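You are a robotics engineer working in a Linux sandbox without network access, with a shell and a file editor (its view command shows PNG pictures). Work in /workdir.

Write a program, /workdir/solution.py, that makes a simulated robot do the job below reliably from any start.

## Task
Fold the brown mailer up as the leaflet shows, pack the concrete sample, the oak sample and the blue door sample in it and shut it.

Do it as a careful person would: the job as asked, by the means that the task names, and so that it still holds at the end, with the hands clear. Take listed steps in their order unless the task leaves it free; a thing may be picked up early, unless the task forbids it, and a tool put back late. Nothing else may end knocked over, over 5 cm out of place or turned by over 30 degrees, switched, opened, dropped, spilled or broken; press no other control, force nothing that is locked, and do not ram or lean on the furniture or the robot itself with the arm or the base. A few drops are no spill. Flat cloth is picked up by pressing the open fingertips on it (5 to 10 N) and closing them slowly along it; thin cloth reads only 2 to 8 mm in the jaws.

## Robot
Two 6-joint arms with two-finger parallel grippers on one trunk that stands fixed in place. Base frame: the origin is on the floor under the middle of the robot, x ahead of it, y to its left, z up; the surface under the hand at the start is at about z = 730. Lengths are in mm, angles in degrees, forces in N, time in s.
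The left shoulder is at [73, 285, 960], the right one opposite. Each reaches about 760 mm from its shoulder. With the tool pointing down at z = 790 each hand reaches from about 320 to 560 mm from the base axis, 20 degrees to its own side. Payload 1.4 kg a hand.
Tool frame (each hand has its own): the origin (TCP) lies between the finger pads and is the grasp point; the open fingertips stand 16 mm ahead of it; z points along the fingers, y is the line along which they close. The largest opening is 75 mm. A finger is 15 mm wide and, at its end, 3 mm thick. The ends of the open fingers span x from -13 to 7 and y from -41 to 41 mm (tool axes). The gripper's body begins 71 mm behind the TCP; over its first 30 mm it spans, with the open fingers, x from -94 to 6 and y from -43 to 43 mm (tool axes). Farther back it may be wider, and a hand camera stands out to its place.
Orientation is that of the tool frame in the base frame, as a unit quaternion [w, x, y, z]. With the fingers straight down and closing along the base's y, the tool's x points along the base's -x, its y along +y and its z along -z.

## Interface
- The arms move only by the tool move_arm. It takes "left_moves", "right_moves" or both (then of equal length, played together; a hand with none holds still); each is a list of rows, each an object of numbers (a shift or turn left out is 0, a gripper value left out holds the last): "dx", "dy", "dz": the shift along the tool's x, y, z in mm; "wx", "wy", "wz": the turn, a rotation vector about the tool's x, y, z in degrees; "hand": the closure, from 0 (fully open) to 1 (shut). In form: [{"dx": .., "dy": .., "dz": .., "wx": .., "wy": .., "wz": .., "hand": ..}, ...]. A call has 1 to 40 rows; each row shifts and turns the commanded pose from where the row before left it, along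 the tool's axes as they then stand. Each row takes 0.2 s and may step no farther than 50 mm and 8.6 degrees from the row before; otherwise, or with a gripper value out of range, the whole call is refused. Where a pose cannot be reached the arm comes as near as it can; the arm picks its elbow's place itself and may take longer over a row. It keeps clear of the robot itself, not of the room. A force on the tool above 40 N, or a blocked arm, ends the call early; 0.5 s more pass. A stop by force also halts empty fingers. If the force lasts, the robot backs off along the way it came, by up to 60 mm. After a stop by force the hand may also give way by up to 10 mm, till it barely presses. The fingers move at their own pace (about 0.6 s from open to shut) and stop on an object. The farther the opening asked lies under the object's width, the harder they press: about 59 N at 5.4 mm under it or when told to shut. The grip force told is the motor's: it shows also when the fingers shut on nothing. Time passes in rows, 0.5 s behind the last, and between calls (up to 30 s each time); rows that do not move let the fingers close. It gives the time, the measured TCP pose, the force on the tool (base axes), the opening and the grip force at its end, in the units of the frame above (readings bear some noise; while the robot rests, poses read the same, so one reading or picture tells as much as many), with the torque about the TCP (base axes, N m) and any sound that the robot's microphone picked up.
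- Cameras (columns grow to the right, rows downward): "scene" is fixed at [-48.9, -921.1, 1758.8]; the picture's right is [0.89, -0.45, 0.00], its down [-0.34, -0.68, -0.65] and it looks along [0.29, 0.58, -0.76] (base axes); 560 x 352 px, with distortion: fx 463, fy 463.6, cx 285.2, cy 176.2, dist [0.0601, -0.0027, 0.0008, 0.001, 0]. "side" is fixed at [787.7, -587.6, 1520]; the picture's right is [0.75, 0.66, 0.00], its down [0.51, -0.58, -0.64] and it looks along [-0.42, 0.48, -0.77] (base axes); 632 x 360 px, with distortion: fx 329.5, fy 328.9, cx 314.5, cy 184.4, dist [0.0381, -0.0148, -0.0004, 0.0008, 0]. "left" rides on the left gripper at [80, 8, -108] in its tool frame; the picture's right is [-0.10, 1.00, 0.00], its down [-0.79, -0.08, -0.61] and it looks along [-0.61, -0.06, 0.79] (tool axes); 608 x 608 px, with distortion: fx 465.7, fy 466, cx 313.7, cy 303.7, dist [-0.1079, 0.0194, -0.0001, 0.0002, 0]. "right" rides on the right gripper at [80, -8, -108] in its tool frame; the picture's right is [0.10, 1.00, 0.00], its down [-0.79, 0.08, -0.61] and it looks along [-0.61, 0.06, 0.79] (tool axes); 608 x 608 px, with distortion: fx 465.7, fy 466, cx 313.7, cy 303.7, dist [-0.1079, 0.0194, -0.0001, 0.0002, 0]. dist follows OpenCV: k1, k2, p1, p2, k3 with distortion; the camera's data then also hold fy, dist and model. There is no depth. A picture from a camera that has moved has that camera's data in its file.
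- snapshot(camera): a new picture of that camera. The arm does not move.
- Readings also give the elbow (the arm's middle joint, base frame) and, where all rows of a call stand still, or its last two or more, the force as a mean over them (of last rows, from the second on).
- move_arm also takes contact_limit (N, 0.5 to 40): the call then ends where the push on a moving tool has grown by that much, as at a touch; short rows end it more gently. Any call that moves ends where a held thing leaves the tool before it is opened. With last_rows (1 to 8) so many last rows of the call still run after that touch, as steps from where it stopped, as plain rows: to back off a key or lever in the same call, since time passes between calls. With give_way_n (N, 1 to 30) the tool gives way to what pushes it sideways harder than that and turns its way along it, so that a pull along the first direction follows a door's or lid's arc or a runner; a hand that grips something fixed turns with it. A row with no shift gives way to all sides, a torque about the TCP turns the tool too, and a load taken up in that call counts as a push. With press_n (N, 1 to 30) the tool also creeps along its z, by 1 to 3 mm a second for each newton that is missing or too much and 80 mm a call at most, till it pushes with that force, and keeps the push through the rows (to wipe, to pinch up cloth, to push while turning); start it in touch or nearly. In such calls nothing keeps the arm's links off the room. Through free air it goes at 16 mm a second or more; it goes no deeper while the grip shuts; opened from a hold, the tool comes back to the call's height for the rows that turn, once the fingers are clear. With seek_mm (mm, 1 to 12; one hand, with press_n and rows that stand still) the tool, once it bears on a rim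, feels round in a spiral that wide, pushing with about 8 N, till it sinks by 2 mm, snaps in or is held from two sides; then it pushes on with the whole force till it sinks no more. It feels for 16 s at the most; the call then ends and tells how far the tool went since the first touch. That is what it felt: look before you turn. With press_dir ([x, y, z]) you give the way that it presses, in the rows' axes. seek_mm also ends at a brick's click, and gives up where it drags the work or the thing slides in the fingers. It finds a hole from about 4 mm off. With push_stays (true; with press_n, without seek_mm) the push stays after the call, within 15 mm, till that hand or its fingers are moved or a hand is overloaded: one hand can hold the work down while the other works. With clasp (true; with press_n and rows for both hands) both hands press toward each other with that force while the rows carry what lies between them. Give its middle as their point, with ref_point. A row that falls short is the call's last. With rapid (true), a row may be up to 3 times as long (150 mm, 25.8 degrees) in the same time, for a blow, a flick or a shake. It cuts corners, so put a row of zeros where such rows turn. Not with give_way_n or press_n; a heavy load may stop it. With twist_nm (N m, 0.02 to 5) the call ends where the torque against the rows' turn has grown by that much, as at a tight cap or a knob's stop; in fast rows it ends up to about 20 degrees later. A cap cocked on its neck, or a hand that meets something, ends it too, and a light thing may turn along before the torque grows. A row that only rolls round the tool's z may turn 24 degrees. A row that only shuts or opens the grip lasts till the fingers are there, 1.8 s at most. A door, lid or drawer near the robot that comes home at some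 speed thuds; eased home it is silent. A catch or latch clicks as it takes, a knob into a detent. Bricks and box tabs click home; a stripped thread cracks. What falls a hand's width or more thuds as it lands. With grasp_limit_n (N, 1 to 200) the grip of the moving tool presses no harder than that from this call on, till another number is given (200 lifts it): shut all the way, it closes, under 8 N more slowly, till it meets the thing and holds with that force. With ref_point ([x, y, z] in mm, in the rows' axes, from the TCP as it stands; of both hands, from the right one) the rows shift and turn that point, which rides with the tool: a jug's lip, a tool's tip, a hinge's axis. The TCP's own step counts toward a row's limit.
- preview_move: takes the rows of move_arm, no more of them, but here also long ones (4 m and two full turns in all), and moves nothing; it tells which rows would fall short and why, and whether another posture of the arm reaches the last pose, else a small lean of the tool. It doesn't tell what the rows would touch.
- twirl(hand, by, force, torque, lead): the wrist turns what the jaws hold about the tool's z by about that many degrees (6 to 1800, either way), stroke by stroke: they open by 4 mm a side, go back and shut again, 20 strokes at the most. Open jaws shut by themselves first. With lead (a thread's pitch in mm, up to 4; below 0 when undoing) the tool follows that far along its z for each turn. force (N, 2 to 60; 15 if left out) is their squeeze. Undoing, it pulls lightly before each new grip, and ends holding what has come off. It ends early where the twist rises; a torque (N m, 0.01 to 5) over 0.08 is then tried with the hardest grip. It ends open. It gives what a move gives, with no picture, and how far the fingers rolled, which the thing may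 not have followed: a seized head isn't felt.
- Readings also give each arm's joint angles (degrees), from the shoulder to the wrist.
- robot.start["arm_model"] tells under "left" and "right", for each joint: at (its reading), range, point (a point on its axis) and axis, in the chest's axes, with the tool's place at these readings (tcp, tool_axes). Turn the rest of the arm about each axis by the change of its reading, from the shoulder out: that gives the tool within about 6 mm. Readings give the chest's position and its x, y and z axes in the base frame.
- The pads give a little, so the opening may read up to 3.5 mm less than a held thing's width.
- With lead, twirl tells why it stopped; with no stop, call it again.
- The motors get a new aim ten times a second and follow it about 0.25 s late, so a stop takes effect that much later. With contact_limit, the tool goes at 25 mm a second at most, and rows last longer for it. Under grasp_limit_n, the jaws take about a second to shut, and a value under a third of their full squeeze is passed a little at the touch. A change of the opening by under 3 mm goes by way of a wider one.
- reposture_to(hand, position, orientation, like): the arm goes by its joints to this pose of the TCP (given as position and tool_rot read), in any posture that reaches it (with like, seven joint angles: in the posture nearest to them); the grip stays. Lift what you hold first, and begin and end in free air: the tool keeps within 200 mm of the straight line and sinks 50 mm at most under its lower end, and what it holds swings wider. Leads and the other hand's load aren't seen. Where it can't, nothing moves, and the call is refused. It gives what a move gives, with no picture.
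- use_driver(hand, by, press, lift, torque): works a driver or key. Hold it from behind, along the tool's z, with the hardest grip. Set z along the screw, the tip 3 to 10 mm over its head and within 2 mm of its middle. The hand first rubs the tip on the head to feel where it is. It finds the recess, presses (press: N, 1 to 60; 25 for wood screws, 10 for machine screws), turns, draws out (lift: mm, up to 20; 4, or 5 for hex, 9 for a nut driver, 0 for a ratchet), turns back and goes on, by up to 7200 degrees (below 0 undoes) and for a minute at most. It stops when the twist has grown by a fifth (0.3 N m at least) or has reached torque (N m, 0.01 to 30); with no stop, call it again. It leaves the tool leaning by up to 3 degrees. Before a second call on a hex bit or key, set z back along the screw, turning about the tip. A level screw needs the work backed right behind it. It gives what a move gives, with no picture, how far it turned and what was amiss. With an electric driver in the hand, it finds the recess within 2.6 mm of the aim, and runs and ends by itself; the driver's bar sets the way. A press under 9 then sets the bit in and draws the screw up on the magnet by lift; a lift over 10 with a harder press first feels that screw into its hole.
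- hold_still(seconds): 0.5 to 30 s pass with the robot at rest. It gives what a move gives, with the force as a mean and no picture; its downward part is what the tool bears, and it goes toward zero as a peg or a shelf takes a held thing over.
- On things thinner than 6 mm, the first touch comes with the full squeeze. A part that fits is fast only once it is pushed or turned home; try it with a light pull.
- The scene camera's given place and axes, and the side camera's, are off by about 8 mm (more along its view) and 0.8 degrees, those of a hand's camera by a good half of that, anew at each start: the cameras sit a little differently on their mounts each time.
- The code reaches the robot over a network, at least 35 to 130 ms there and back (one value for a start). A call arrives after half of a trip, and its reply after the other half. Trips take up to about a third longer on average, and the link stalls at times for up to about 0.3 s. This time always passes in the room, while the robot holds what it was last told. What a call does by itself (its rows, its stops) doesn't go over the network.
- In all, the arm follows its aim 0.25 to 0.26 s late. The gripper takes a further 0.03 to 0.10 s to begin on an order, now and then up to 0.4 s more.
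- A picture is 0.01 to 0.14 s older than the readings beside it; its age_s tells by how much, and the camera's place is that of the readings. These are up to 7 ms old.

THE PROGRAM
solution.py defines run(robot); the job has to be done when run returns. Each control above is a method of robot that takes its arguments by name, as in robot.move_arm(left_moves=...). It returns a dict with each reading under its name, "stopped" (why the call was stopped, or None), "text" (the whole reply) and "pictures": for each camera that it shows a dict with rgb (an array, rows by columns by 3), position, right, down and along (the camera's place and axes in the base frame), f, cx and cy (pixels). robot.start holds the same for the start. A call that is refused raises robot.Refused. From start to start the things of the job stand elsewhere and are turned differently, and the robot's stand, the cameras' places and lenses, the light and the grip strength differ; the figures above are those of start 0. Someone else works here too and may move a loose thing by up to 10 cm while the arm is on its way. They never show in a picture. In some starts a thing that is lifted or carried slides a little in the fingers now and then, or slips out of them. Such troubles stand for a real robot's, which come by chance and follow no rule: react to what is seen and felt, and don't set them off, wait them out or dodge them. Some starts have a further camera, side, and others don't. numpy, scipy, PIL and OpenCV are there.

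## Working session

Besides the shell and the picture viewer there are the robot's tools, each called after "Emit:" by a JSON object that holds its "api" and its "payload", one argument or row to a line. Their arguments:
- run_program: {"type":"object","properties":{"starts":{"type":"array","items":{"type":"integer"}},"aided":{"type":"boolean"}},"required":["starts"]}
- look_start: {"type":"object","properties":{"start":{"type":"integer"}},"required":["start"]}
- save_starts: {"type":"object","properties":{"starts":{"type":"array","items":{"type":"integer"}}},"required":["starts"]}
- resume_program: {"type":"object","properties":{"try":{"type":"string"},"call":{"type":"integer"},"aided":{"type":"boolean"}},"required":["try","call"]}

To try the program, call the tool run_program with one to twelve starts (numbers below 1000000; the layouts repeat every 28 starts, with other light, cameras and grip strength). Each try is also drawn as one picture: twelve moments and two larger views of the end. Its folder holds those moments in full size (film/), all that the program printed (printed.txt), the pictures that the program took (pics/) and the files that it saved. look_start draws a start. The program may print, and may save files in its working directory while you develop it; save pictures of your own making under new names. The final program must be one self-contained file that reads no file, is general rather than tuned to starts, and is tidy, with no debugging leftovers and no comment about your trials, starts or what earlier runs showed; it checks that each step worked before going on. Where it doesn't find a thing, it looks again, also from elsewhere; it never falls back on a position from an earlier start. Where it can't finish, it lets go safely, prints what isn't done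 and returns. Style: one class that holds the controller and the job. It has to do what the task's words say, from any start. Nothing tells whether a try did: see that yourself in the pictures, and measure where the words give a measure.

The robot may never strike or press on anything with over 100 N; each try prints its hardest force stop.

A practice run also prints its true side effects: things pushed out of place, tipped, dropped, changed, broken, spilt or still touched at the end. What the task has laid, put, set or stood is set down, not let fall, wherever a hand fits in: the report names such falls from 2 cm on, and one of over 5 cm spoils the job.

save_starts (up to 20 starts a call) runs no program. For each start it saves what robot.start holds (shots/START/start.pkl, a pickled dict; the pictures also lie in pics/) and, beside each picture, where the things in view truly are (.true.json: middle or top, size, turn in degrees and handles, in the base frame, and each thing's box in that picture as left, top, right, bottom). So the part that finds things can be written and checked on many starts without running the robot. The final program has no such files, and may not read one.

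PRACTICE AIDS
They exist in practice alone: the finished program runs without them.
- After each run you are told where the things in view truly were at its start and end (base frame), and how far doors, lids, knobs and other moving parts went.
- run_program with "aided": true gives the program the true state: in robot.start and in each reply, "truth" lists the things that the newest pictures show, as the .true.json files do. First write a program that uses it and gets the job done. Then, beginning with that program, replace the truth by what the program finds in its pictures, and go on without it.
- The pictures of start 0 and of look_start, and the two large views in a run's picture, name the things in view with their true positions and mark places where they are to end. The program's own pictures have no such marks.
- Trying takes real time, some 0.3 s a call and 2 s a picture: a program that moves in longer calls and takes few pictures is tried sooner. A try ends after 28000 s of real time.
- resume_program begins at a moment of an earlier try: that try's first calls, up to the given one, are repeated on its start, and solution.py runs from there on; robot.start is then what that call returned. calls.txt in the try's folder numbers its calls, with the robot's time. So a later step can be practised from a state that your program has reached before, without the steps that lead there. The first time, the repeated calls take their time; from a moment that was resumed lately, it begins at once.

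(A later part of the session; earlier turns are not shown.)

View /tmp/m0.png

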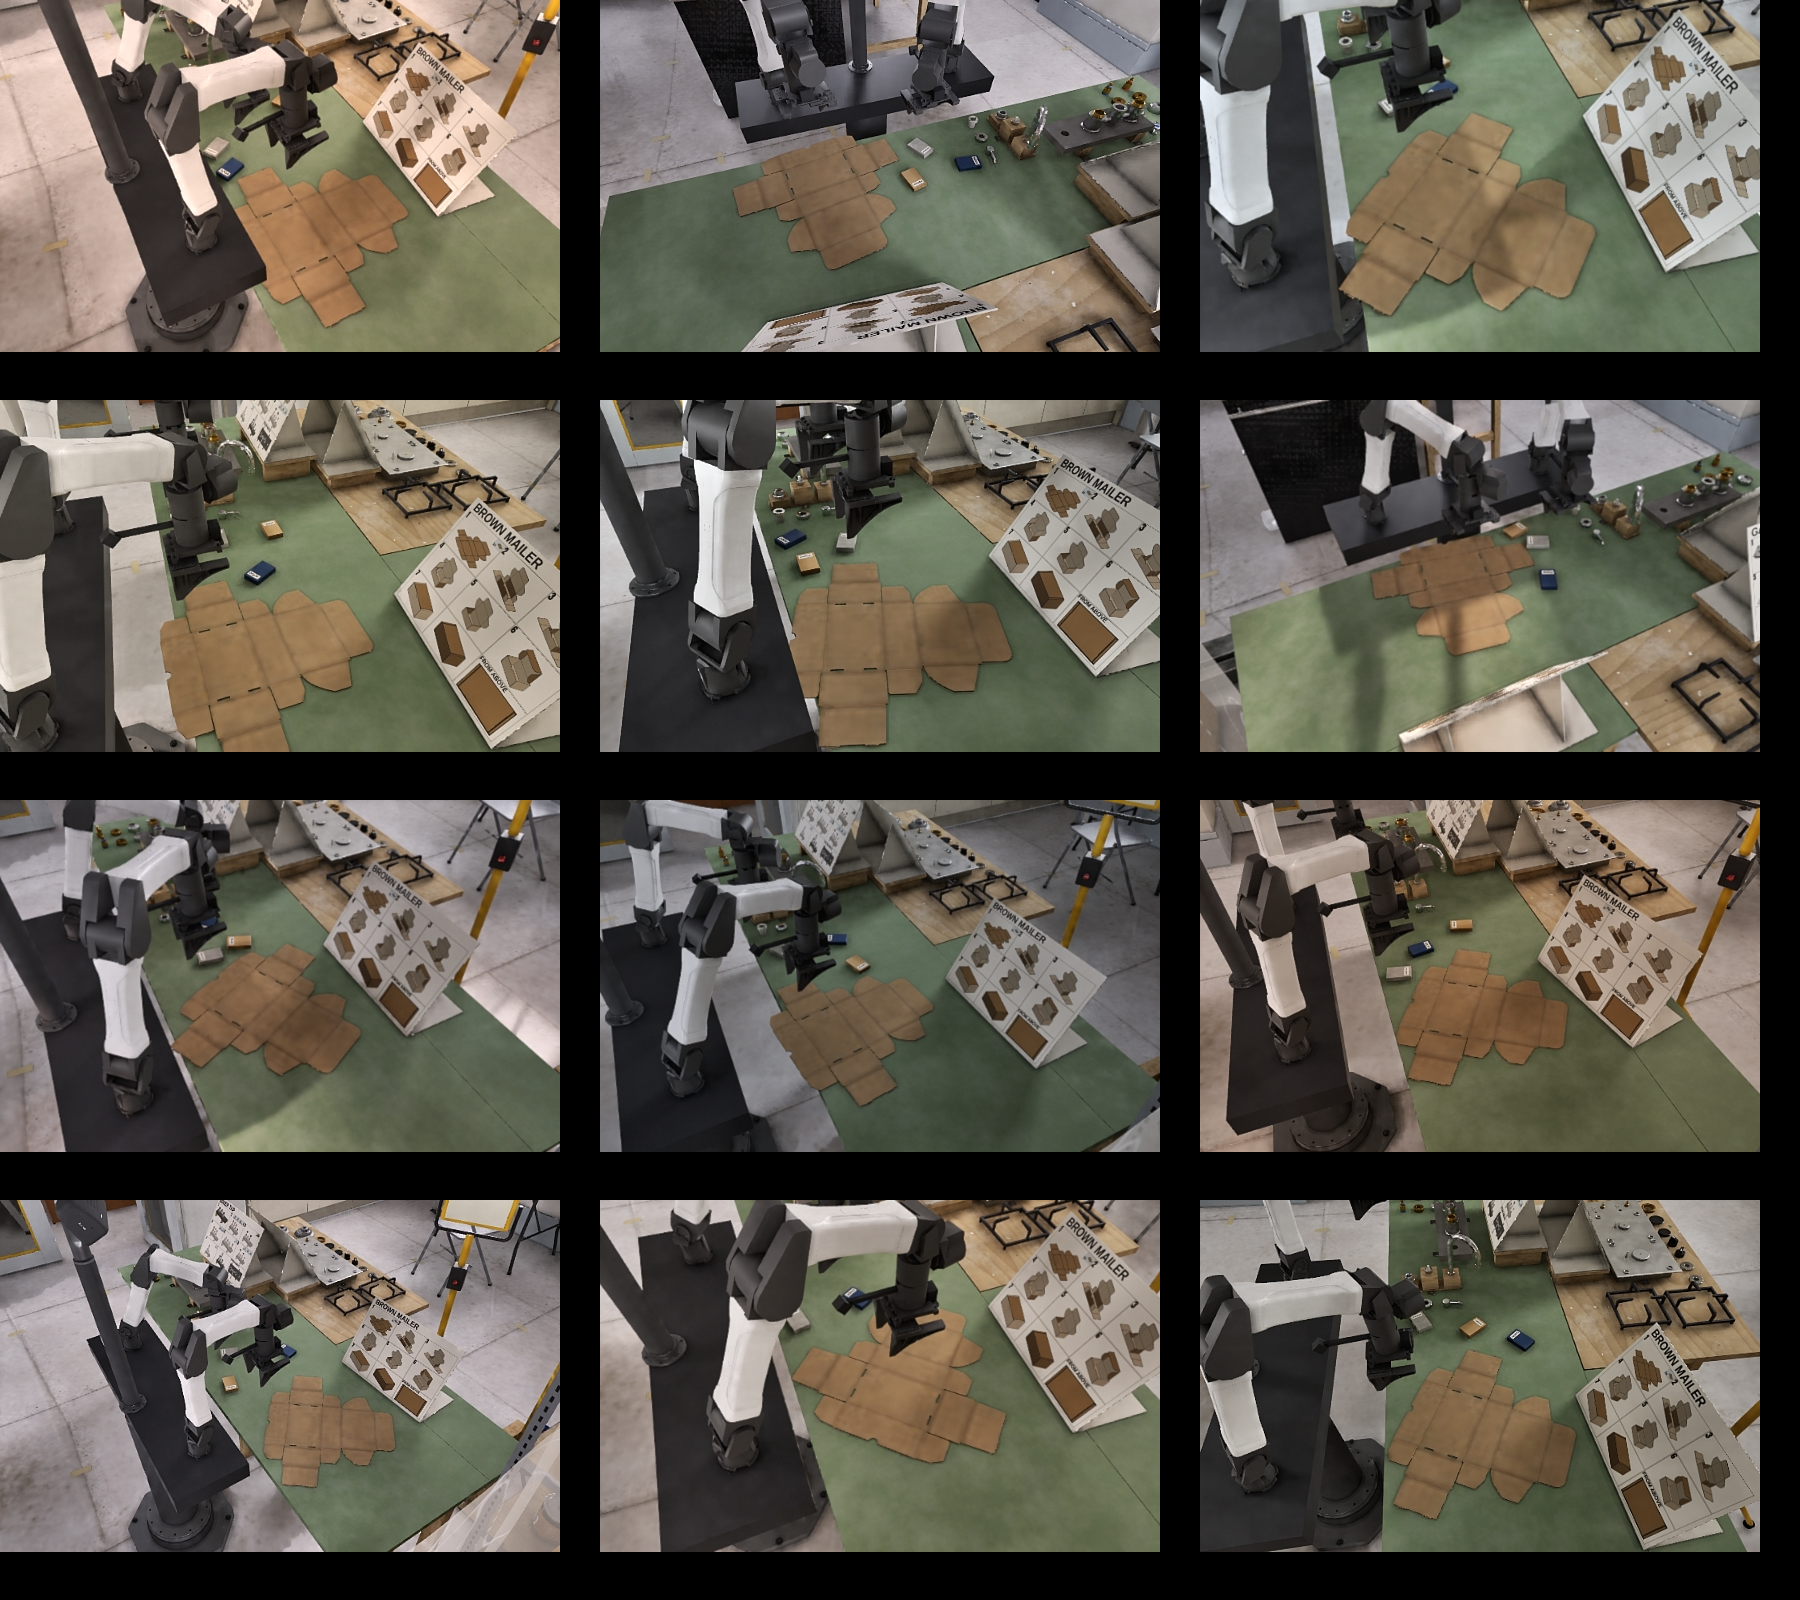

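View /tmp/s0.png

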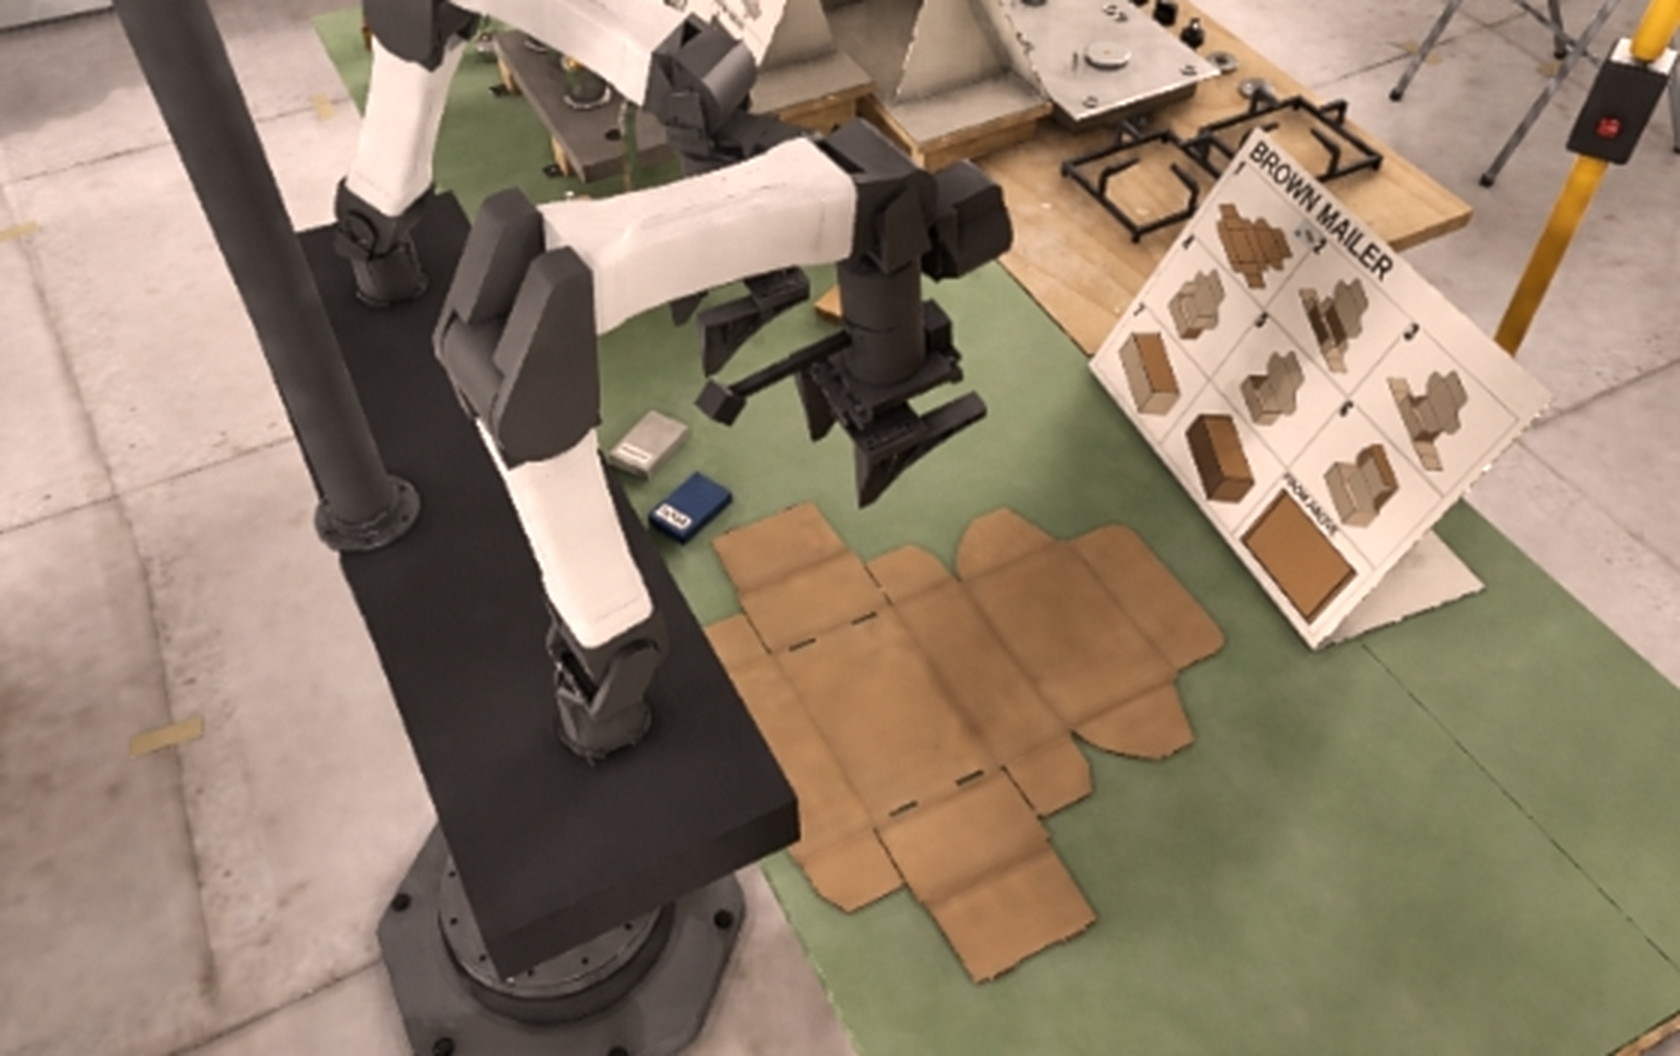

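View /tmp/m1.png

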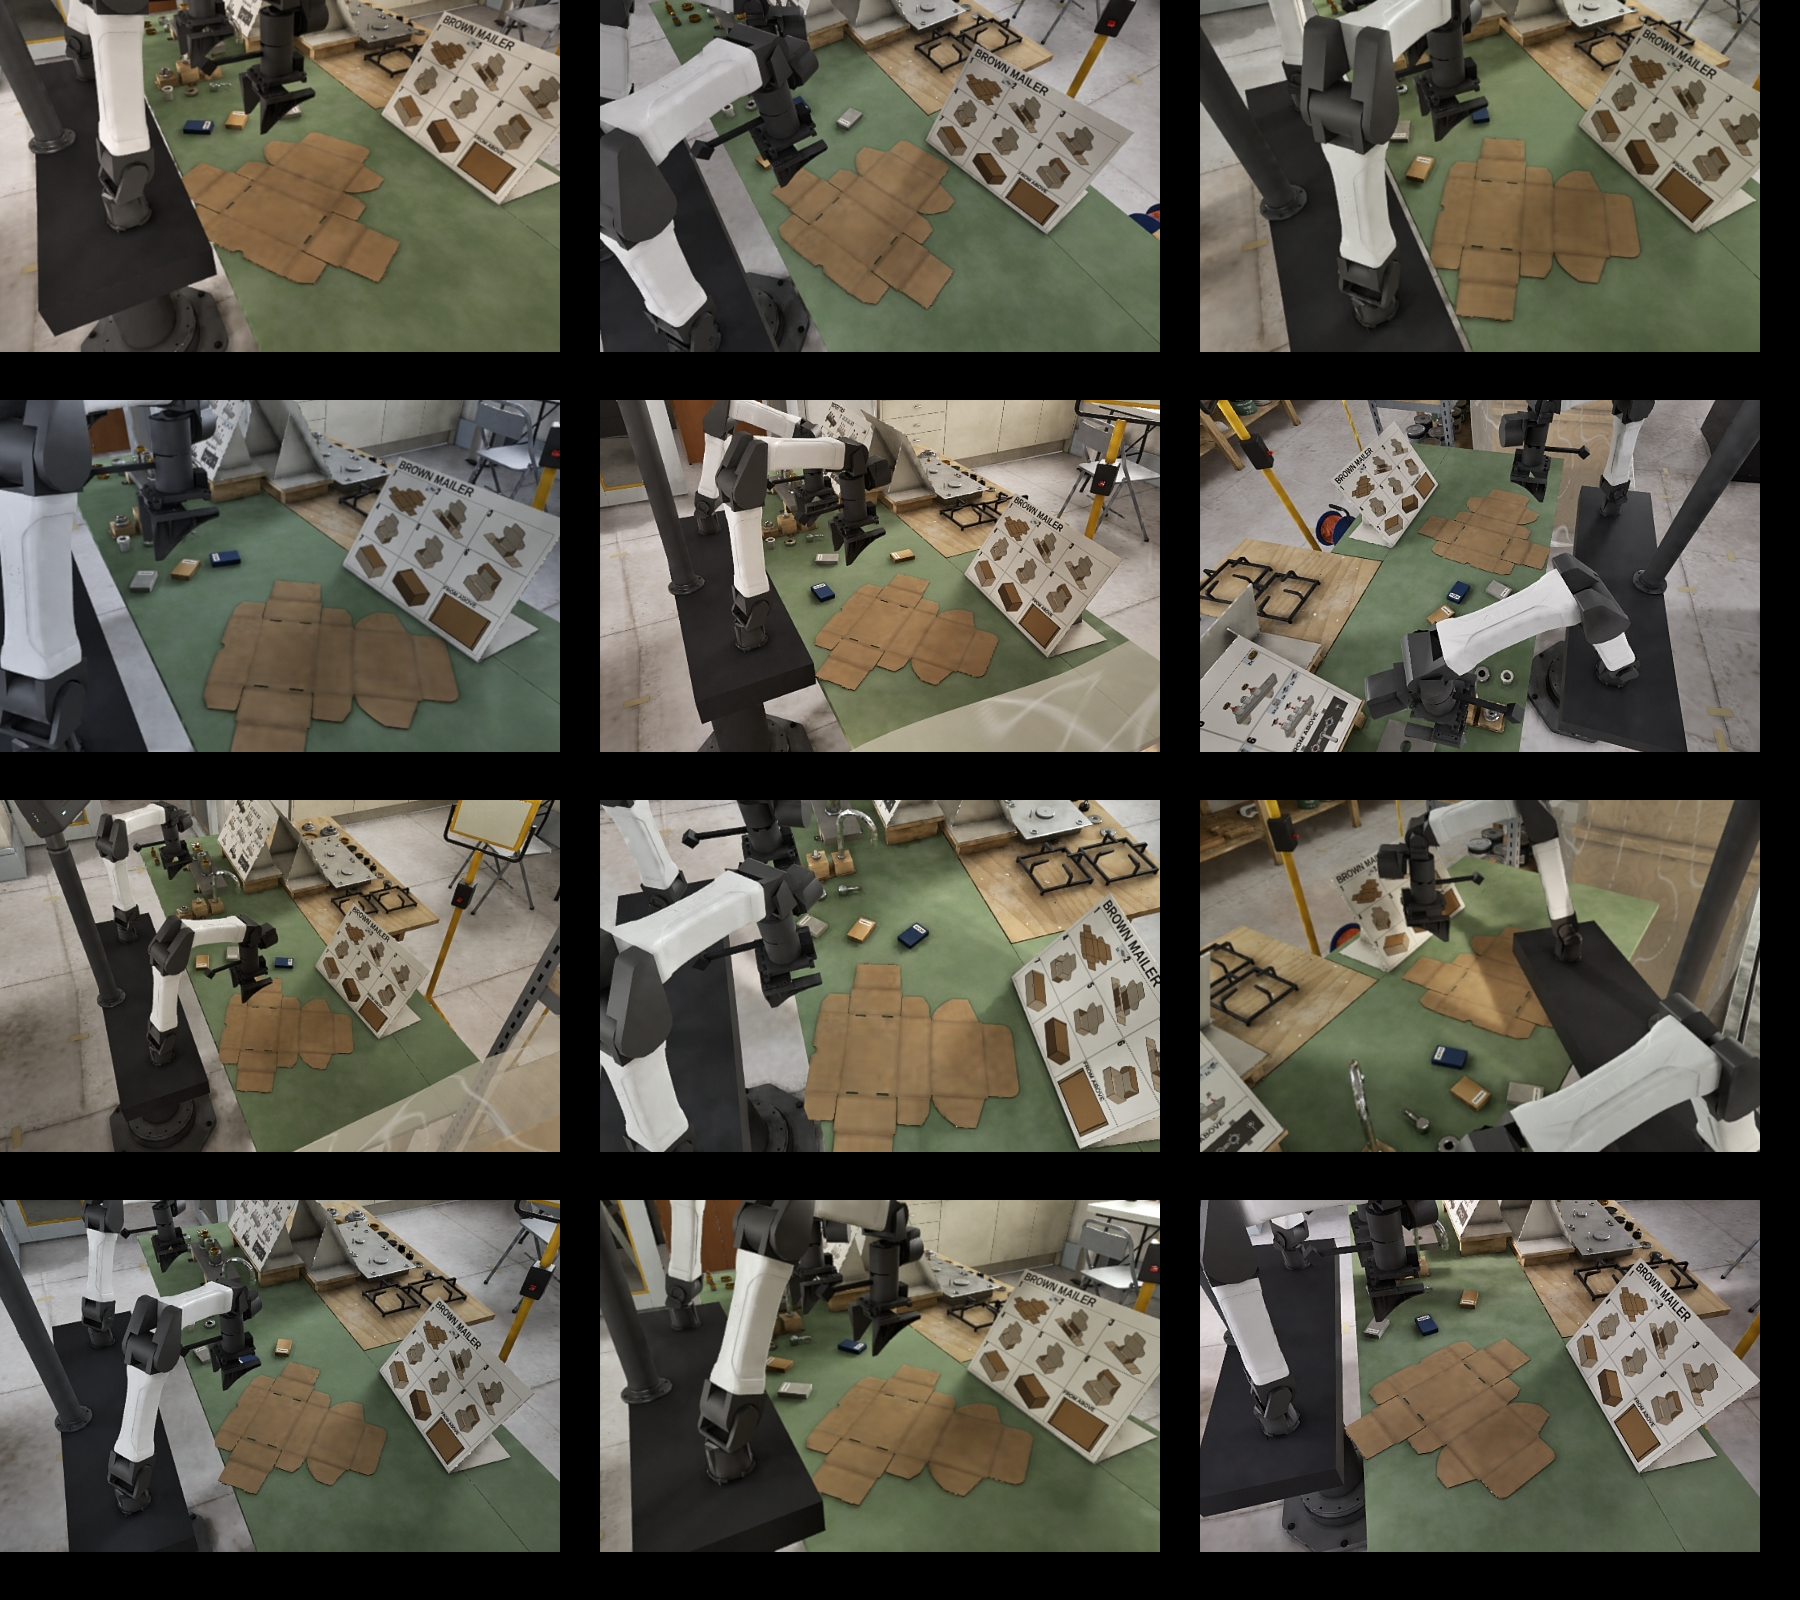

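View /tmp/m2.png

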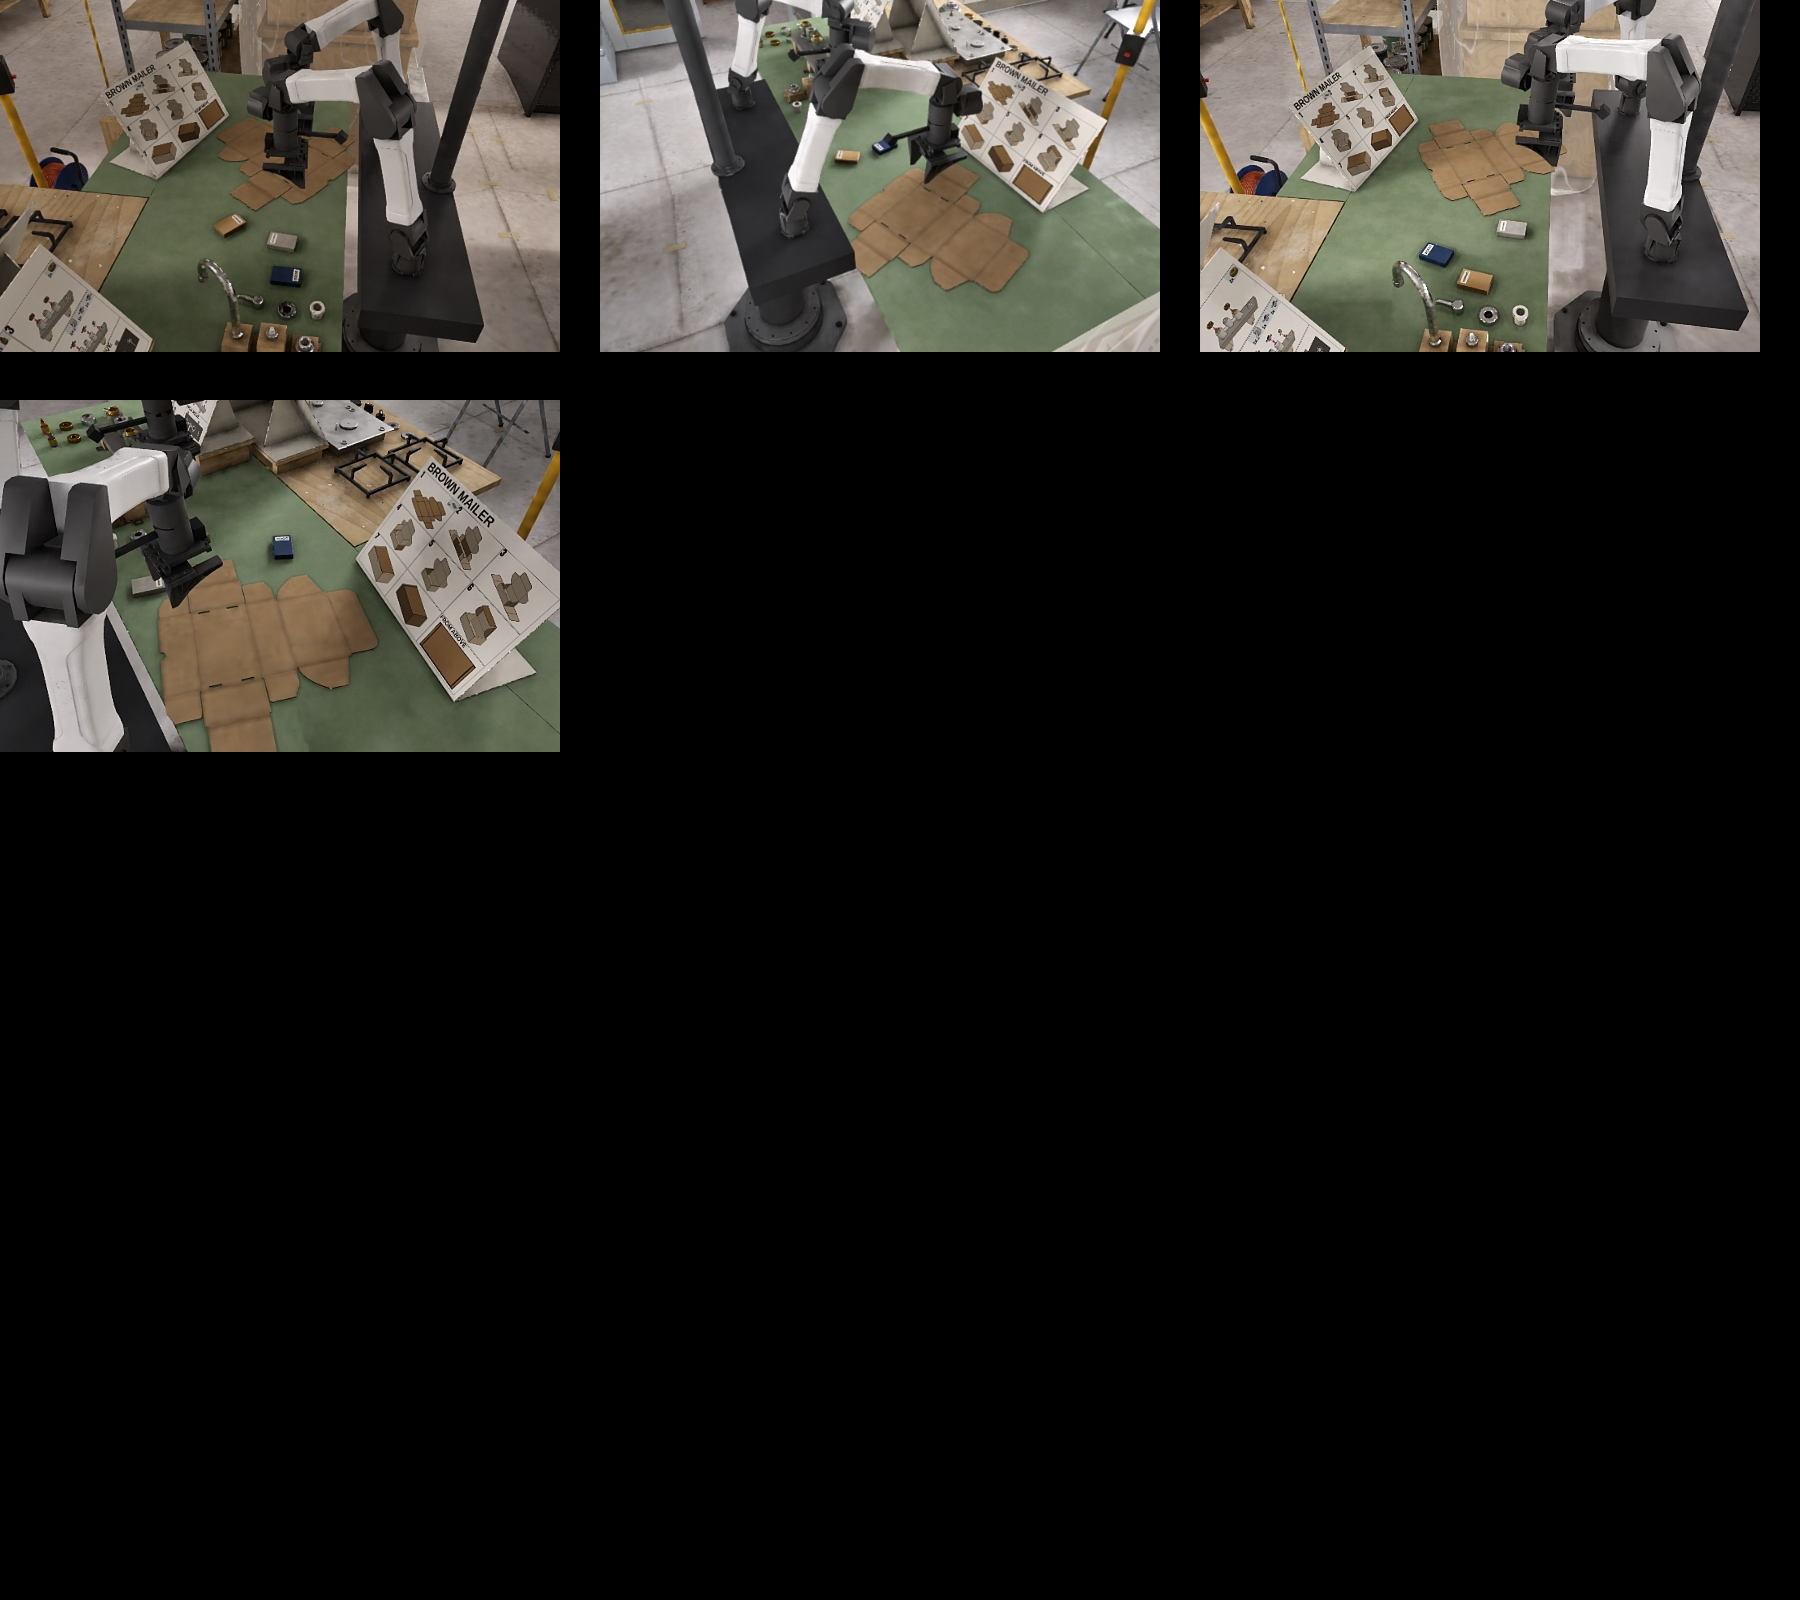

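```bash
cd /workdir; cat > t2.py <<'E'
import json,pickle,glob,numpy as np
from collections import defaultdict
A=defaultdict(list)
for s in range(28):
    T={}
    for f in glob.glob(f'shots/{s}/pics/*.true.json'):
        for t in json.load(open(f))['things']: T[t['name']]=t
    m=T['brown mailer']; c=np.array(m['centre'])
    a=np.radians(m['yaw']+90)
    R=np.array([[np.cos(a),-np.sin(a),0],[np.sin(a),np.cos(a),0],[0,0,1]])
    for n,t in T.items():
        if 'mailer' in n:
            for k in ('centre','pivot','top'):
                if k in t: A[n,k].append(R.T@(np.array(t[k])-c))
            if 'handles' in t: A[n,'handle'].append(R.T@(np.array(t['handles'][0])-c))
            if 'axis' in t: A[n,'axis'].append(R.T@(np.array(t['axis'])))
            if 'shut_open' in t: A[n,'so'].append(t['shut_open'])
for k in sorted(A): print(k,len(A[k]),np.round(np.mean(A[k],0),1),np.round(np.std(A[k],0),1))
E
python3 t2.py
```

```text
('brown mailer', 'centre') 28 [0. 0. 0.] [0. 0. 0.]
('brown mailer back wall', 'axis') 21 [ 0. -1.  0.] [0. 0. 0.]
('brown mailer back wall', 'centre') 21 [98.2 -0.1  0. ] [0.4 0.5 0. ]
('brown mailer back wall', 'pivot') 21 [61.5 -0.   0. ] [0.4 0.6 0. ]
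('brown mailer back wall', 'so') 21 [90.  0.] [0. 0.]
('brown mailer front wall', 'axis') 26 [-0.  1.  0.] [0. 0. 0.]
('brown mailer front wall', 'centre') 26 [-97.8   0.1   0. ] [0.3 0.7 0. ]
('brown mailer front wall', 'pivot') 26 [-61.6   0.    0. ] [0.3 0.6 0. ]
('brown mailer front wall', 'so') 26 [90.  0.] [0. 0.]
('brown mailer inside', 'top') 28 [ 4.  -0.1  2. ] [0.4 0.5 0. ]
('brown mailer left back ear', 'axis') 14 [1. 0. 0.] [0. 0. 0.]
('brown mailer left back ear', 'centre') 14 [ 96.5 127.6   0. ] [0.6 0.6 0. ]
('brown mailer left back ear', 'handle') 14 [ 92.8 149.4   0. ] [0.7 0.5 0. ]
('brown mailer left back ear', 'pivot') 14 [98.7 99.8  0. ] [0.5 0.5 0. ]
('brown mailer left back ear', 'so') 14 [90.  0.] [0. 0.]
('brown mailer left front ear', 'axis') 24 [1. 0. 0.] [0. 0. 0.]
('brown mailer left front ear', 'centre') 24 [-96.7 127.7   0. ] [0.7 0.6 0. ]
('brown mailer left front ear', 'handle') 24 [-92.8 149.4   0. ] [0.7 0.6 0. ]
('brown mailer left front ear', 'pivot') 24 [-98.7  99.9   0. ] [0.4 0.7 0. ]
('brown mailer left front ear', 'so') 24 [90.  0.] [0. 0.]
('brown mailer left inner wall', 'axis') 15 [1. 0. 0.] [0. 0. 0.]
('brown mailer left inner wall', 'centre') 15 [-1.000e-01  2.193e+02  0.000e+00] [1.  0.5 0. ]
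('brown mailer left inner wall', 'handle') 15 [-2.000e-01  2.475e+02  0.000e+00] [0.9 0.4 0. ]
('brown mailer left inner wall', 'pivot') 15 [ -0.2 183.3   0. ] [0.8 0.5 0. ]
('brown mailer left inner wall', 'so') 15 [90.  0.] [0. 0.]
('brown mailer left lid wing', 'axis') 5 [1. 0. 0.] [0. 0. 0.]
('brown mailer left lid wing', 'centre') 5 [194.6 119.7   0. ] [0.7 0.7 0. ]
('brown mailer left lid wing', 'handle') 5 [206.4 148.4   0. ] [0.7 0.8 0. ]
('brown mailer left lid wing', 'pivot') 5 [192.7  92.2   0. ] [0.5 0.6 0. ]
('brown mailer left lid wing', 'so') 5 [90.  0.] [0. 0.]
('brown mailer left outer wall', 'axis') 20 [1. 0. 0.] [0. 0. 0.]
('brown mailer left outer wall', 'centre') 20 [ -0. 140.   0.] [0.7 0.4 0. ]
('brown mailer left outer wall', 'pivot') 20 [1.000e-01 1.034e+02 0.000e+00] [0.6 0.5 0. ]
('brown mailer left outer wall', 'so') 20 [90.  0.] [0. 0.]
('brown mailer left wall top', 'axis') 14 [1. 0. 0.] [0. 0. 0.]
('brown mailer left wall top', 'centre') 14 [ -0.2 179.9   0. ] [0.8 0.4 0. ]
('brown mailer left wall top', 'pivot') 14 [-1.000e-01  1.763e+02  0.000e+00] [0.7 0.4 0. ]
('brown mailer left wall top', 'so') 14 [90.  0.] [0. 0.]
('brown mailer lid', 'axis') 6 [ 0. -1.  0.] [0. 0. 0.]
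('brown mailer lid', 'centre') 6 [ 1.943e+02 -1.000e-01  0.000e+00] [0.2 1.2 0. ]
('brown mailer lid', 'pivot') 6 [134.3  -0.4   0. ] [0.2 1.  0. ]
('brown mailer lid', 'so') 6 [90.  0.] [0. 0.]
('brown mailer right back ear', 'axis') 18 [-1. -0.  0.] [0. 0. 0.]
('brown mailer right back ear', 'centre') 18 [  96.5 -127.8    0. ] [0.7 0.5 0. ]
('brown mailer right back ear', 'handle') 18 [  92.8 -149.5    0. ] [0.7 0.5 0. ]
('brown mailer right back ear', 'pivot') 18 [  98.7 -100.     0. ] [0.6 0.5 0. ]
('brown mailer right back ear', 'so') 18 [90.  0.] [0. 0.]
('brown mailer right front ear', 'axis') 25 [-1. -0.  0.] [0. 0. 0.]
('brown mailer right front ear', 'centre') 25 [ -96.6 -127.5    0. ] [0.7 0.7 0. ]
('brown mailer right front ear', 'handle') 25 [ -92.8 -149.4    0. ] [0.9 0.6 0. ]
('brown mailer right front ear', 'pivot') 25 [-98.8 -99.9   0. ] [0.6 0.7 0. ]
('brown mailer right front ear', 'so') 25 [90.  0.] [0. 0.]
('brown mailer right inner wall', 'axis') 12 [-1.  0.  0.] [0. 0. 0.]
('brown mailer right inner wall', 'centre') 12 [  -0.6 -219.2    0. ] [1.  0.4 0. ]
('brown mailer right inner wall', 'handle') 12 [  -0.5 -247.5    0. ] [1.2 0.6 0. ]
('brown mailer right inner wall', 'pivot') 12 [  -0.3 -183.2    0. ] [1.  0.5 0. ]
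('brown mailer right inner wall', 'so') 12 [90.  0.] [0. 0.]
('brown mailer right lid wing', 'axis') 2 [-1.  0.  0.] [0. 0. 0.]
('brown mailer right lid wing', 'centre') 2 [ 194.1 -120.8    0. ] [0.7 0.1 0. ]
('brown mailer right lid wing', 'handle') 2 [ 205.9 -149.     0. ] [0.4 0.2 0. ]
('brown mailer right lid wing', 'pivot') 2 [192.7 -93.    0. ] [0.3 0.4 0. ]
('brown mailer right lid wing', 'so') 2 [90.  0.] [0. 0.]
('brown mailer right outer wall', 'axis') 26 [-1. -0.  0.] [0. 0. 0.]
('brown mailer right outer wall', 'centre') 26 [-1.000e-01 -1.399e+02  0.000e+00] [0.8 0.4 0. ]
('brown mailer right outer wall', 'pivot') 26 [-1.000e-01 -1.034e+02  0.000e+00] [0.6 0.5 0. ]
('brown mailer right outer wall', 'so') 26 [90.  0.] [0. 0.]
('brown mailer right wall top', 'axis') 19 [-1.  0.  0.] [0. 0. 0.]
('brown mailer right wall top', 'centre') 19 [  -0.3 -179.9    0. ] [0.9 0.5 0. ]
('brown mailer right wall top', 'pivot') 19 [  -0.2 -176.4    0. ] [0.9 0.4 0. ]
('brown mailer right wall top', 'so') 19 [90.  0.] [0. 0.]
('brown mailer tuck flap', 'axis') 1 [-0. -1.  0.] [0. 0. 0.]
('brown mailer tuck flap', 'centre') 1 [286.9  -2.1   0. ] [0. 0. 0.]
('brown mailer tuck flap', 'handle') 1 [312.5  -2.3   0. ] [0. 0. 0.]
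('brown mailer tuck flap', 'pivot') 1 [254.2  -2.2   0. ] [0. 0. 0.]
('brown mailer tuck flap', 'so') 1 [90.  0.] [0. 0.]
```

```bash
mkdir -p /workdir/dev; cd /workdir; cat > dev/kin.py <<'E'
import numpy as np
from scipy.spatial.transform import Rotation as Rot
def rv(v): return Rot.from_rotvec(np.radians(v)).as_matrix()
def torv(R): return np.degrees(Rot.from_matrix(R).as_rotvec())
def q2R(q): return Rot.from_quat([q[1],q[2],q[3],q[0]]).as_matrix()
def R2q(R):
    q=Rot.from_matrix(R).as_quat(); return [float(q[3]),float(q[0]),float(q[1]),float(q[2])]
def unit(v): v=np.asarray(v,float); return v/np.linalg.norm(v)
def axrot(a,deg):
    t=np.radians(deg); K=np.array([[0,-a[2],a[1]],[a[2],0,-a[0]],[-a[1],a[0],0]])
    return np.eye(3)+np.sin(t)*K+(1-np.cos(t))*K@K
def frame(z,x):
    z=unit(z); x=np.asarray(x,float); x=unit(x-z*(x@z)); return np.column_stack([x,np.cross(z,x),z])
class Kin:
    IDX=[0,1,3,4,5,6]
    def __init__(s,m,chest=(0,0,960.)):
        i=s.IDX
        s.at=np.array(m['at'])[i]; s.rng=np.array(m['range'])[i]
        s.pt=np.array(m['point'])[i]+chest; s.ax=np.array([unit(a) for a in np.array(m['axis'])[i]])
        s.p0=np.array(m['tcp'])+chest
        u,_,v=np.linalg.svd(np.array(m['tool_axes']).T); s.R0=u@v
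    def fk(s,q,full=False):
        R=np.eye(3); t=np.zeros(3); P=[];A=[]
        for k in range(6):
            P.append(R@s.pt[k]+t); A.append(R@s.ax[k])
            Q=axrot(s.ax[k],q[k]-s.at[k]); t=t+R@(s.pt[k]-Q@s.pt[k]); R=R@Q
        p=R@s.p0+t; R=R@s.R0
        return (p,R,np.array(P),np.array(A)) if full else (p,R)
    def ik(s,p,R,q0=None,it=60):
        q=np.array(s.at if q0 is None else q0,float)
        for _ in range(it):
            pp,RR,P,A=s.fk(q,True)
            e=np.r_[p-pp,200*np.radians(torv(R@RR.T))]
            if np.linalg.norm(e)<0.05: break
            J=np.vstack([np.cross(A,pp-P).T,200*A.T])
            d=np.degrees(np.linalg.solve(J.T@J+25*np.eye(6),J.T@e))
            d*=min(1,20/np.abs(d).max())
            q=np.clip(q+d,s.rng[:,0],s.rng[:,1])
        pp,RR=s.fk(q)
        return q,np.linalg.norm(p-pp),np.linalg.norm(torv(R@RR.T))
E
cat > dev/e1.py <<'E'
def run(robot):
    import time,pickle
    st=robot.start
    print([a for a in dir(robot) if not a.startswith('_')])
    K={h:Kin(st['arm_model'][h]) for h in ('left','right')}
    cmd={h:(np.array(st[h+'_position']),q2R(st[h+'_tool_rot'])) for h in K}
    def go(h,p,R,hand=None,step=30):
        p=np.array(p,float); p0,R0=cmd[h]
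        w=torv(R0.T@R); n=int(max(np.linalg.norm(p-p0)/step,np.linalg.norm(w)/7,1))+1
        rows=[];pp,RR=p0,R0
        for i in range(1,n+1):
            pn=p0+(p-p0)*i/n; Rn=R0@rv(w*i/n); d=RR.T@(pn-pp); a=torv(RR.T@Rn)
            r=dict(dx=d[0],dy=d[1],dz=d[2],wx=a[0],wy=a[1],wz=a[2]); r={k:float(v) for k,v in r.items()}
            if hand is not None: r['hand']=hand
            rows.append(r); pp,RR=pn,Rn
        t=time.time()
        r=robot.move_arm(**{h+'_moves':rows}); cmd[h]=(p,R)
        print('--',h,np.round(p),'err',np.round(np.array(r[h+'_position'])-p,1),np.round(torv(q2R(r[h+'_tool_rot'])@R.T),1),r['stopped'],r[h+'_contact_force'],list(r.get('pictures',{})),round(time.time()-t,1),r['time'],'ik',np.round(K[h].ik(p,R)[0],1),r[h+'_joint angles'])
        return r
    D=frame([0,0,-1],[-1,0,0])
    r=go('left',[300,250,1000],D); print(r['text']); print(r.keys())
    r=go('right',[480,-330,950],rv([0,-20,0])@D); s=robot.snapshot(camera='right'); print(s['text'],s.keys())
    r=go('right',[560,-330,900],rv([0,-30,0])@D); robot.snapshot(camera='right')
    r=go('right',[430,-320,960],rv([0,20,0])@D); robot.snapshot(camera='right')
    r=go('right',[330,-320,920],rv([0,30,0])@D); robot.snapshot(camera='right')
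    r=go('right',[480,-320,880],rv([0,15,0])@D); robot.snapshot(camera='right')
    r=go('right',[480,-320,880],rv([0,15,0])@D,hand=1); robot.snapshot(camera='right')
    r=go('right',[400,-100,850],D,hand=1)
    r=go('left',[400,150,880],rv([0,0,-90])@rv([0,-25,0])@D); robot.snapshot(camera='left')
    r=go('right',[400,-100,850],D,hand=0); robot.snapshot(camera='left')
    r=go('right',[400,-100,850],rv([0,0,-80])@D,hand=0); robot.snapshot(camera='left')
    r=go('right',[400,-100,850],rv([0,0,80])@D,hand=0); robot.snapshot(camera='left')
    robot.snapshot(camera='scene');robot.snapshot(camera='side')
    print(robot.preview_move(right_moves=[dict(dz=-600)]))
    print(st['truth'])
E
cat dev/kin.py dev/e1.py > solution.py
```

```text
(no output)
```

Emit:
{"api": "run_program", "payload": {
  "starts": [0],
  "aided": true
}}

```text
start 0: the program ran to its end; ended at 29 s after 25 calls; force stops 0; side effects: none; picture: runs/003_start0/film.png
truly, at the start (base frame, mm): brown mailer middle [299.0, -319.0, 731.0], turned -90.0 degrees; concrete sample middle [238.0, 81.0, 738.0], turned -58.0 degrees; brown mailer inside top [303.0, -319.0, 733.0], turned -90.0 degrees; oak sample middle [533.0, 192.0, 738.0], turned 119.0 degrees; blue door sample middle [241.0, -21.0, 738.0], turned -65.0 degrees; brown mailer left inner wall middle [299.0, -100.0, 731.0], turned to 0.0 degrees (shut 90.0, open 0.0); brown mailer left wall top middle [299.0, -140.0, 731.0], turned to 0.0 degrees (shut 90.0, open 0.0); brown mailer left outer wall middle [299.0, -179.0, 731.0], turned to 0.0 degrees (shut 90.0, open 0.0); brown mailer left front ear middle [202.0, -192.0, 731.0], turned to -0.0 degrees (shut 90.0, open 0.0); brown mailer front wall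 middle [201.0, -319.0, 731.0], turned to 0.0 degrees (shut 90.0, open 0.0); brown mailer left back ear middle [395.0, -192.0, 731.0], turned to 0.0 degrees (shut 90.0, open 0.0); brown mailer back wall middle [397.0, -320.0, 731.0], turned to -0.0 degrees (shut 90.0, open 0.0); brown mailer right outer wall middle [299.0, -459.0, 731.0], turned to 0.0 degrees (shut 90.0, open 0.0); brown mailer right front ear middle [202.0, -447.0, 731.0], turned to -0.0 degrees (shut 90.0, open 0.0); brown mailer right back ear middle [395.0, -447.0, 731.0], turned to 0.0 degrees (shut 90.0, open 0.0); brown mailer lid middle [493.0, -320.0, 731.0], turned to -0.0 degrees (shut 90.0, open 0.0)
truly, at the end (base frame, mm): brown mailer middle [299.0, -319.0, 731.0], turned -90.0 degrees; concrete sample middle [238.0, 81.0, 738.0], turned -58.0 degrees; brown mailer inside top [303.0, -319.0, 733.0], turned -90.0 degrees; oak sample middle [533.0, 192.0, 738.0], turned 119.0 degrees; blue door sample middle [241.0, -21.0, 738.0], turned -65.0 degrees; brown mailer left lid wing middle [493.0, -200.0, 731.0], turned to 0.0 degrees (shut 90.0, open 0.0); brown mailer left back ear middle [395.0, -192.0, 731.0], turned to 0.0 degrees (shut 90.0, open 0.0); brown mailer left inner wall middle [299.0, -100.0, 731.0], turned to 0.0 degrees (shut 90.0, open 0.0); brown mailer left wall top middle [299.0, -140.0, 731.0], turned to 0.0 degrees (shut 90.0, open 0.0); brown mailer left outer wall middle [299.0, -179.0, 731.0], turned to 0.0 degrees (shut 90.0, open 0.0); soap nozzle middle [361.0, 311.0, 742.0], turned 80.0 degrees; brown mailer lid middle [493.0, -320.0, 731.0], turned to -0.0 degrees (shut 90.0, open 0.0); swivel spout middle [409.0, 387.0, 842.0], turned 50.0 degrees; brown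 mailer back wall middle [397.0, -320.0, 731.0], turned to -0.0 degrees (shut 90.0, open 0.0); spout trim ring middle [270.0, 325.0, 736.0], turned -90.0 degrees; brown mailer tuck flap middle [586.0, -320.0, 731.0], turned to -0.0 degrees (shut 90.0, open 0.0)
truly, parts that move: brown mailer left inner wall turns from 90 (shut) to 0 (open) degrees: 0 at the start, 0 to 0 on the way, 0 at the end; brown mailer left wall top turns from 90 (shut) to 0 (open) degrees: 0 at the start, 0 to 0 on the way, 0 at the end; brown mailer left outer wall turns from 90 (shut) to 0 (open) degrees: 0 at the start, 0 to 0 on the way, 0 at the end; brown mailer left front ear turns from 90 (shut) to 0 (open) degrees: -0 at the start, -0 to -0 on the way, -0 at the end; brown mailer front wall turns from 90 (shut) to 0 (open) degrees: 0 at the start, 0 to 0 on the way, 0 at the end; brown mailer left back ear turns from 90 (shut) to 0 (open) degrees: 0 at the start, 0 to 0 on the way, 0 at the end; brown mailer back wall turns from 90 (shut) to 0 (open) degrees: -0 at the start, -0 to -0 on the way, -0 at the end; brown mailer right outer wall turns from 90 (shut) to 0 (open) degrees: 0 at the start, 0 to 0 on the way, 0 at the end
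192.0, 738.0], 'size': [48.0, 75.0, 16.0], 'yaw': 119.0, 'tilt': 0, 'foot_top_z': [730.0, 746.0]}, {'name': 'blue door sample', 'centre': [241.0, -21.0, 738.0], 'size': [48.0, 75.0, 16.0], 'yaw': -65.0, 'tilt': 0, 'foot_top_z': [730.0, 746.0]}, {'name': 'brown mailer left inner wall', 'centre': [299.0, -100.0, 731.0], 'handles': [[299.0, -72.0, 731.0]], 'moves': 'turns', 'axis': [1.0, 0.0, 0.0], 'pivot': [299.0, -136.0, 731.0], 'now': 0.0, 'shut_open': [90.0, 0.0]}, {'name': 'brown mailer left wall top', 'centre': [299.0, -140.0, 731.0], 'moves': 'turns', 'axis': [1.0, 0.0, 0.0], 'pivot': [299.0, -143.0, 731.0], 'now': 0.0, 'shut_open': [90.0, 0.0]}, {'name': 'brown mailer left outer wall', 'centre': [299.0, -179.0, 731.0], 'moves': 'turns', 'axis': [1.0, 0.0, 0.0], 'pivot': [299.0, -216.0, 731.0], 'now': 0.0, 'shut_open': [90.0, 0.0]}, {'name': 'brown mailer left front ear', 'centre': [202.0, -192.0, 731.0], 'handles': [[206.0, -170.0, 731.0]], 'moves': 'turns', 'axis': [1.0, 0.0, 0.0], 'pivot': [200.0, -220.0, 731.0], 'now': -0.0, 'shut_open': [90.0, 0.0]}, {'name': 'brown mailer front wall', 'centre': [201.0, -319.0, 731.0], 'moves': 'turns', 'axis': [0.0, 1.0, 0.0], 'pivot': [237.0, -319.0, 731.0], 'now': 0.0, 'shut_open': [90.0, 0.0]}, {'name': 'brown mailer left back ear', 'centre': [395.0, -192.0, 731.0], 'handles': [[391.0, -170.0, 731.0]], 'moves': 'turns', 'axis': [1.0, 0.0, 0.0], 'pivot': [397.0, -220.0, 731.0], 'now': 0.0, 'shut_open': [90.0, 0.0]}, {'name': 'brown mailer back wall', 'centre': [397.0, -320.0, 731.0], 'moves': 'turns', 'axis': [0.0, -1.0, 0.0], 'pivot': [360.0, -319.0, 731.0], 'now': -0.0, 'shut_open': [90.0, 0.0]}, {'name': 'brown mailer right outer wall', 'centre': [299.0, -459.0, 731.0], 'moves': 'turns', 'axis': [-1.0, 0.0, 0.0], 'pivot':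 [299.0, -423.0, 731.0], 'now': 0.0, 'shut_open': [90.0, 0.0]}, {'name': 'brown mailer right front ear', 'centre': [202.0, -447.0, 731.0], 'handles': [[206.0, -469.0, 731.0]], 'moves': 'turns', 'axis': [-1.0, 0.0, 0.0], 'pivot': [200.0, -419.0, 731.0], 'now': -0.0, 'shut_open': [90.0, 0.0]}, {'name': 'brown mailer right back ear', 'centre': [395.0, -447.0, 731.0], 'handles': [[391.0, -469.0, 731.0]], 'moves': 'turns', 'axis': [-1.0, 0.0, 0.0], 'pivot': [397.0, -419.0, 731.0], 'now': 0.0, 'shut_open': [90.0, 0.0]}, {'name': 'brown mailer lid', 'centre': [493.0, -320.0, 731.0], 'moves': 'turns', 'axis': [0.0, -1.0, 0.0], 'pivot': [433.0, -320.0, 731.0], 'now': -0.0, 'shut_open': [90.0, 0.0]}]
```

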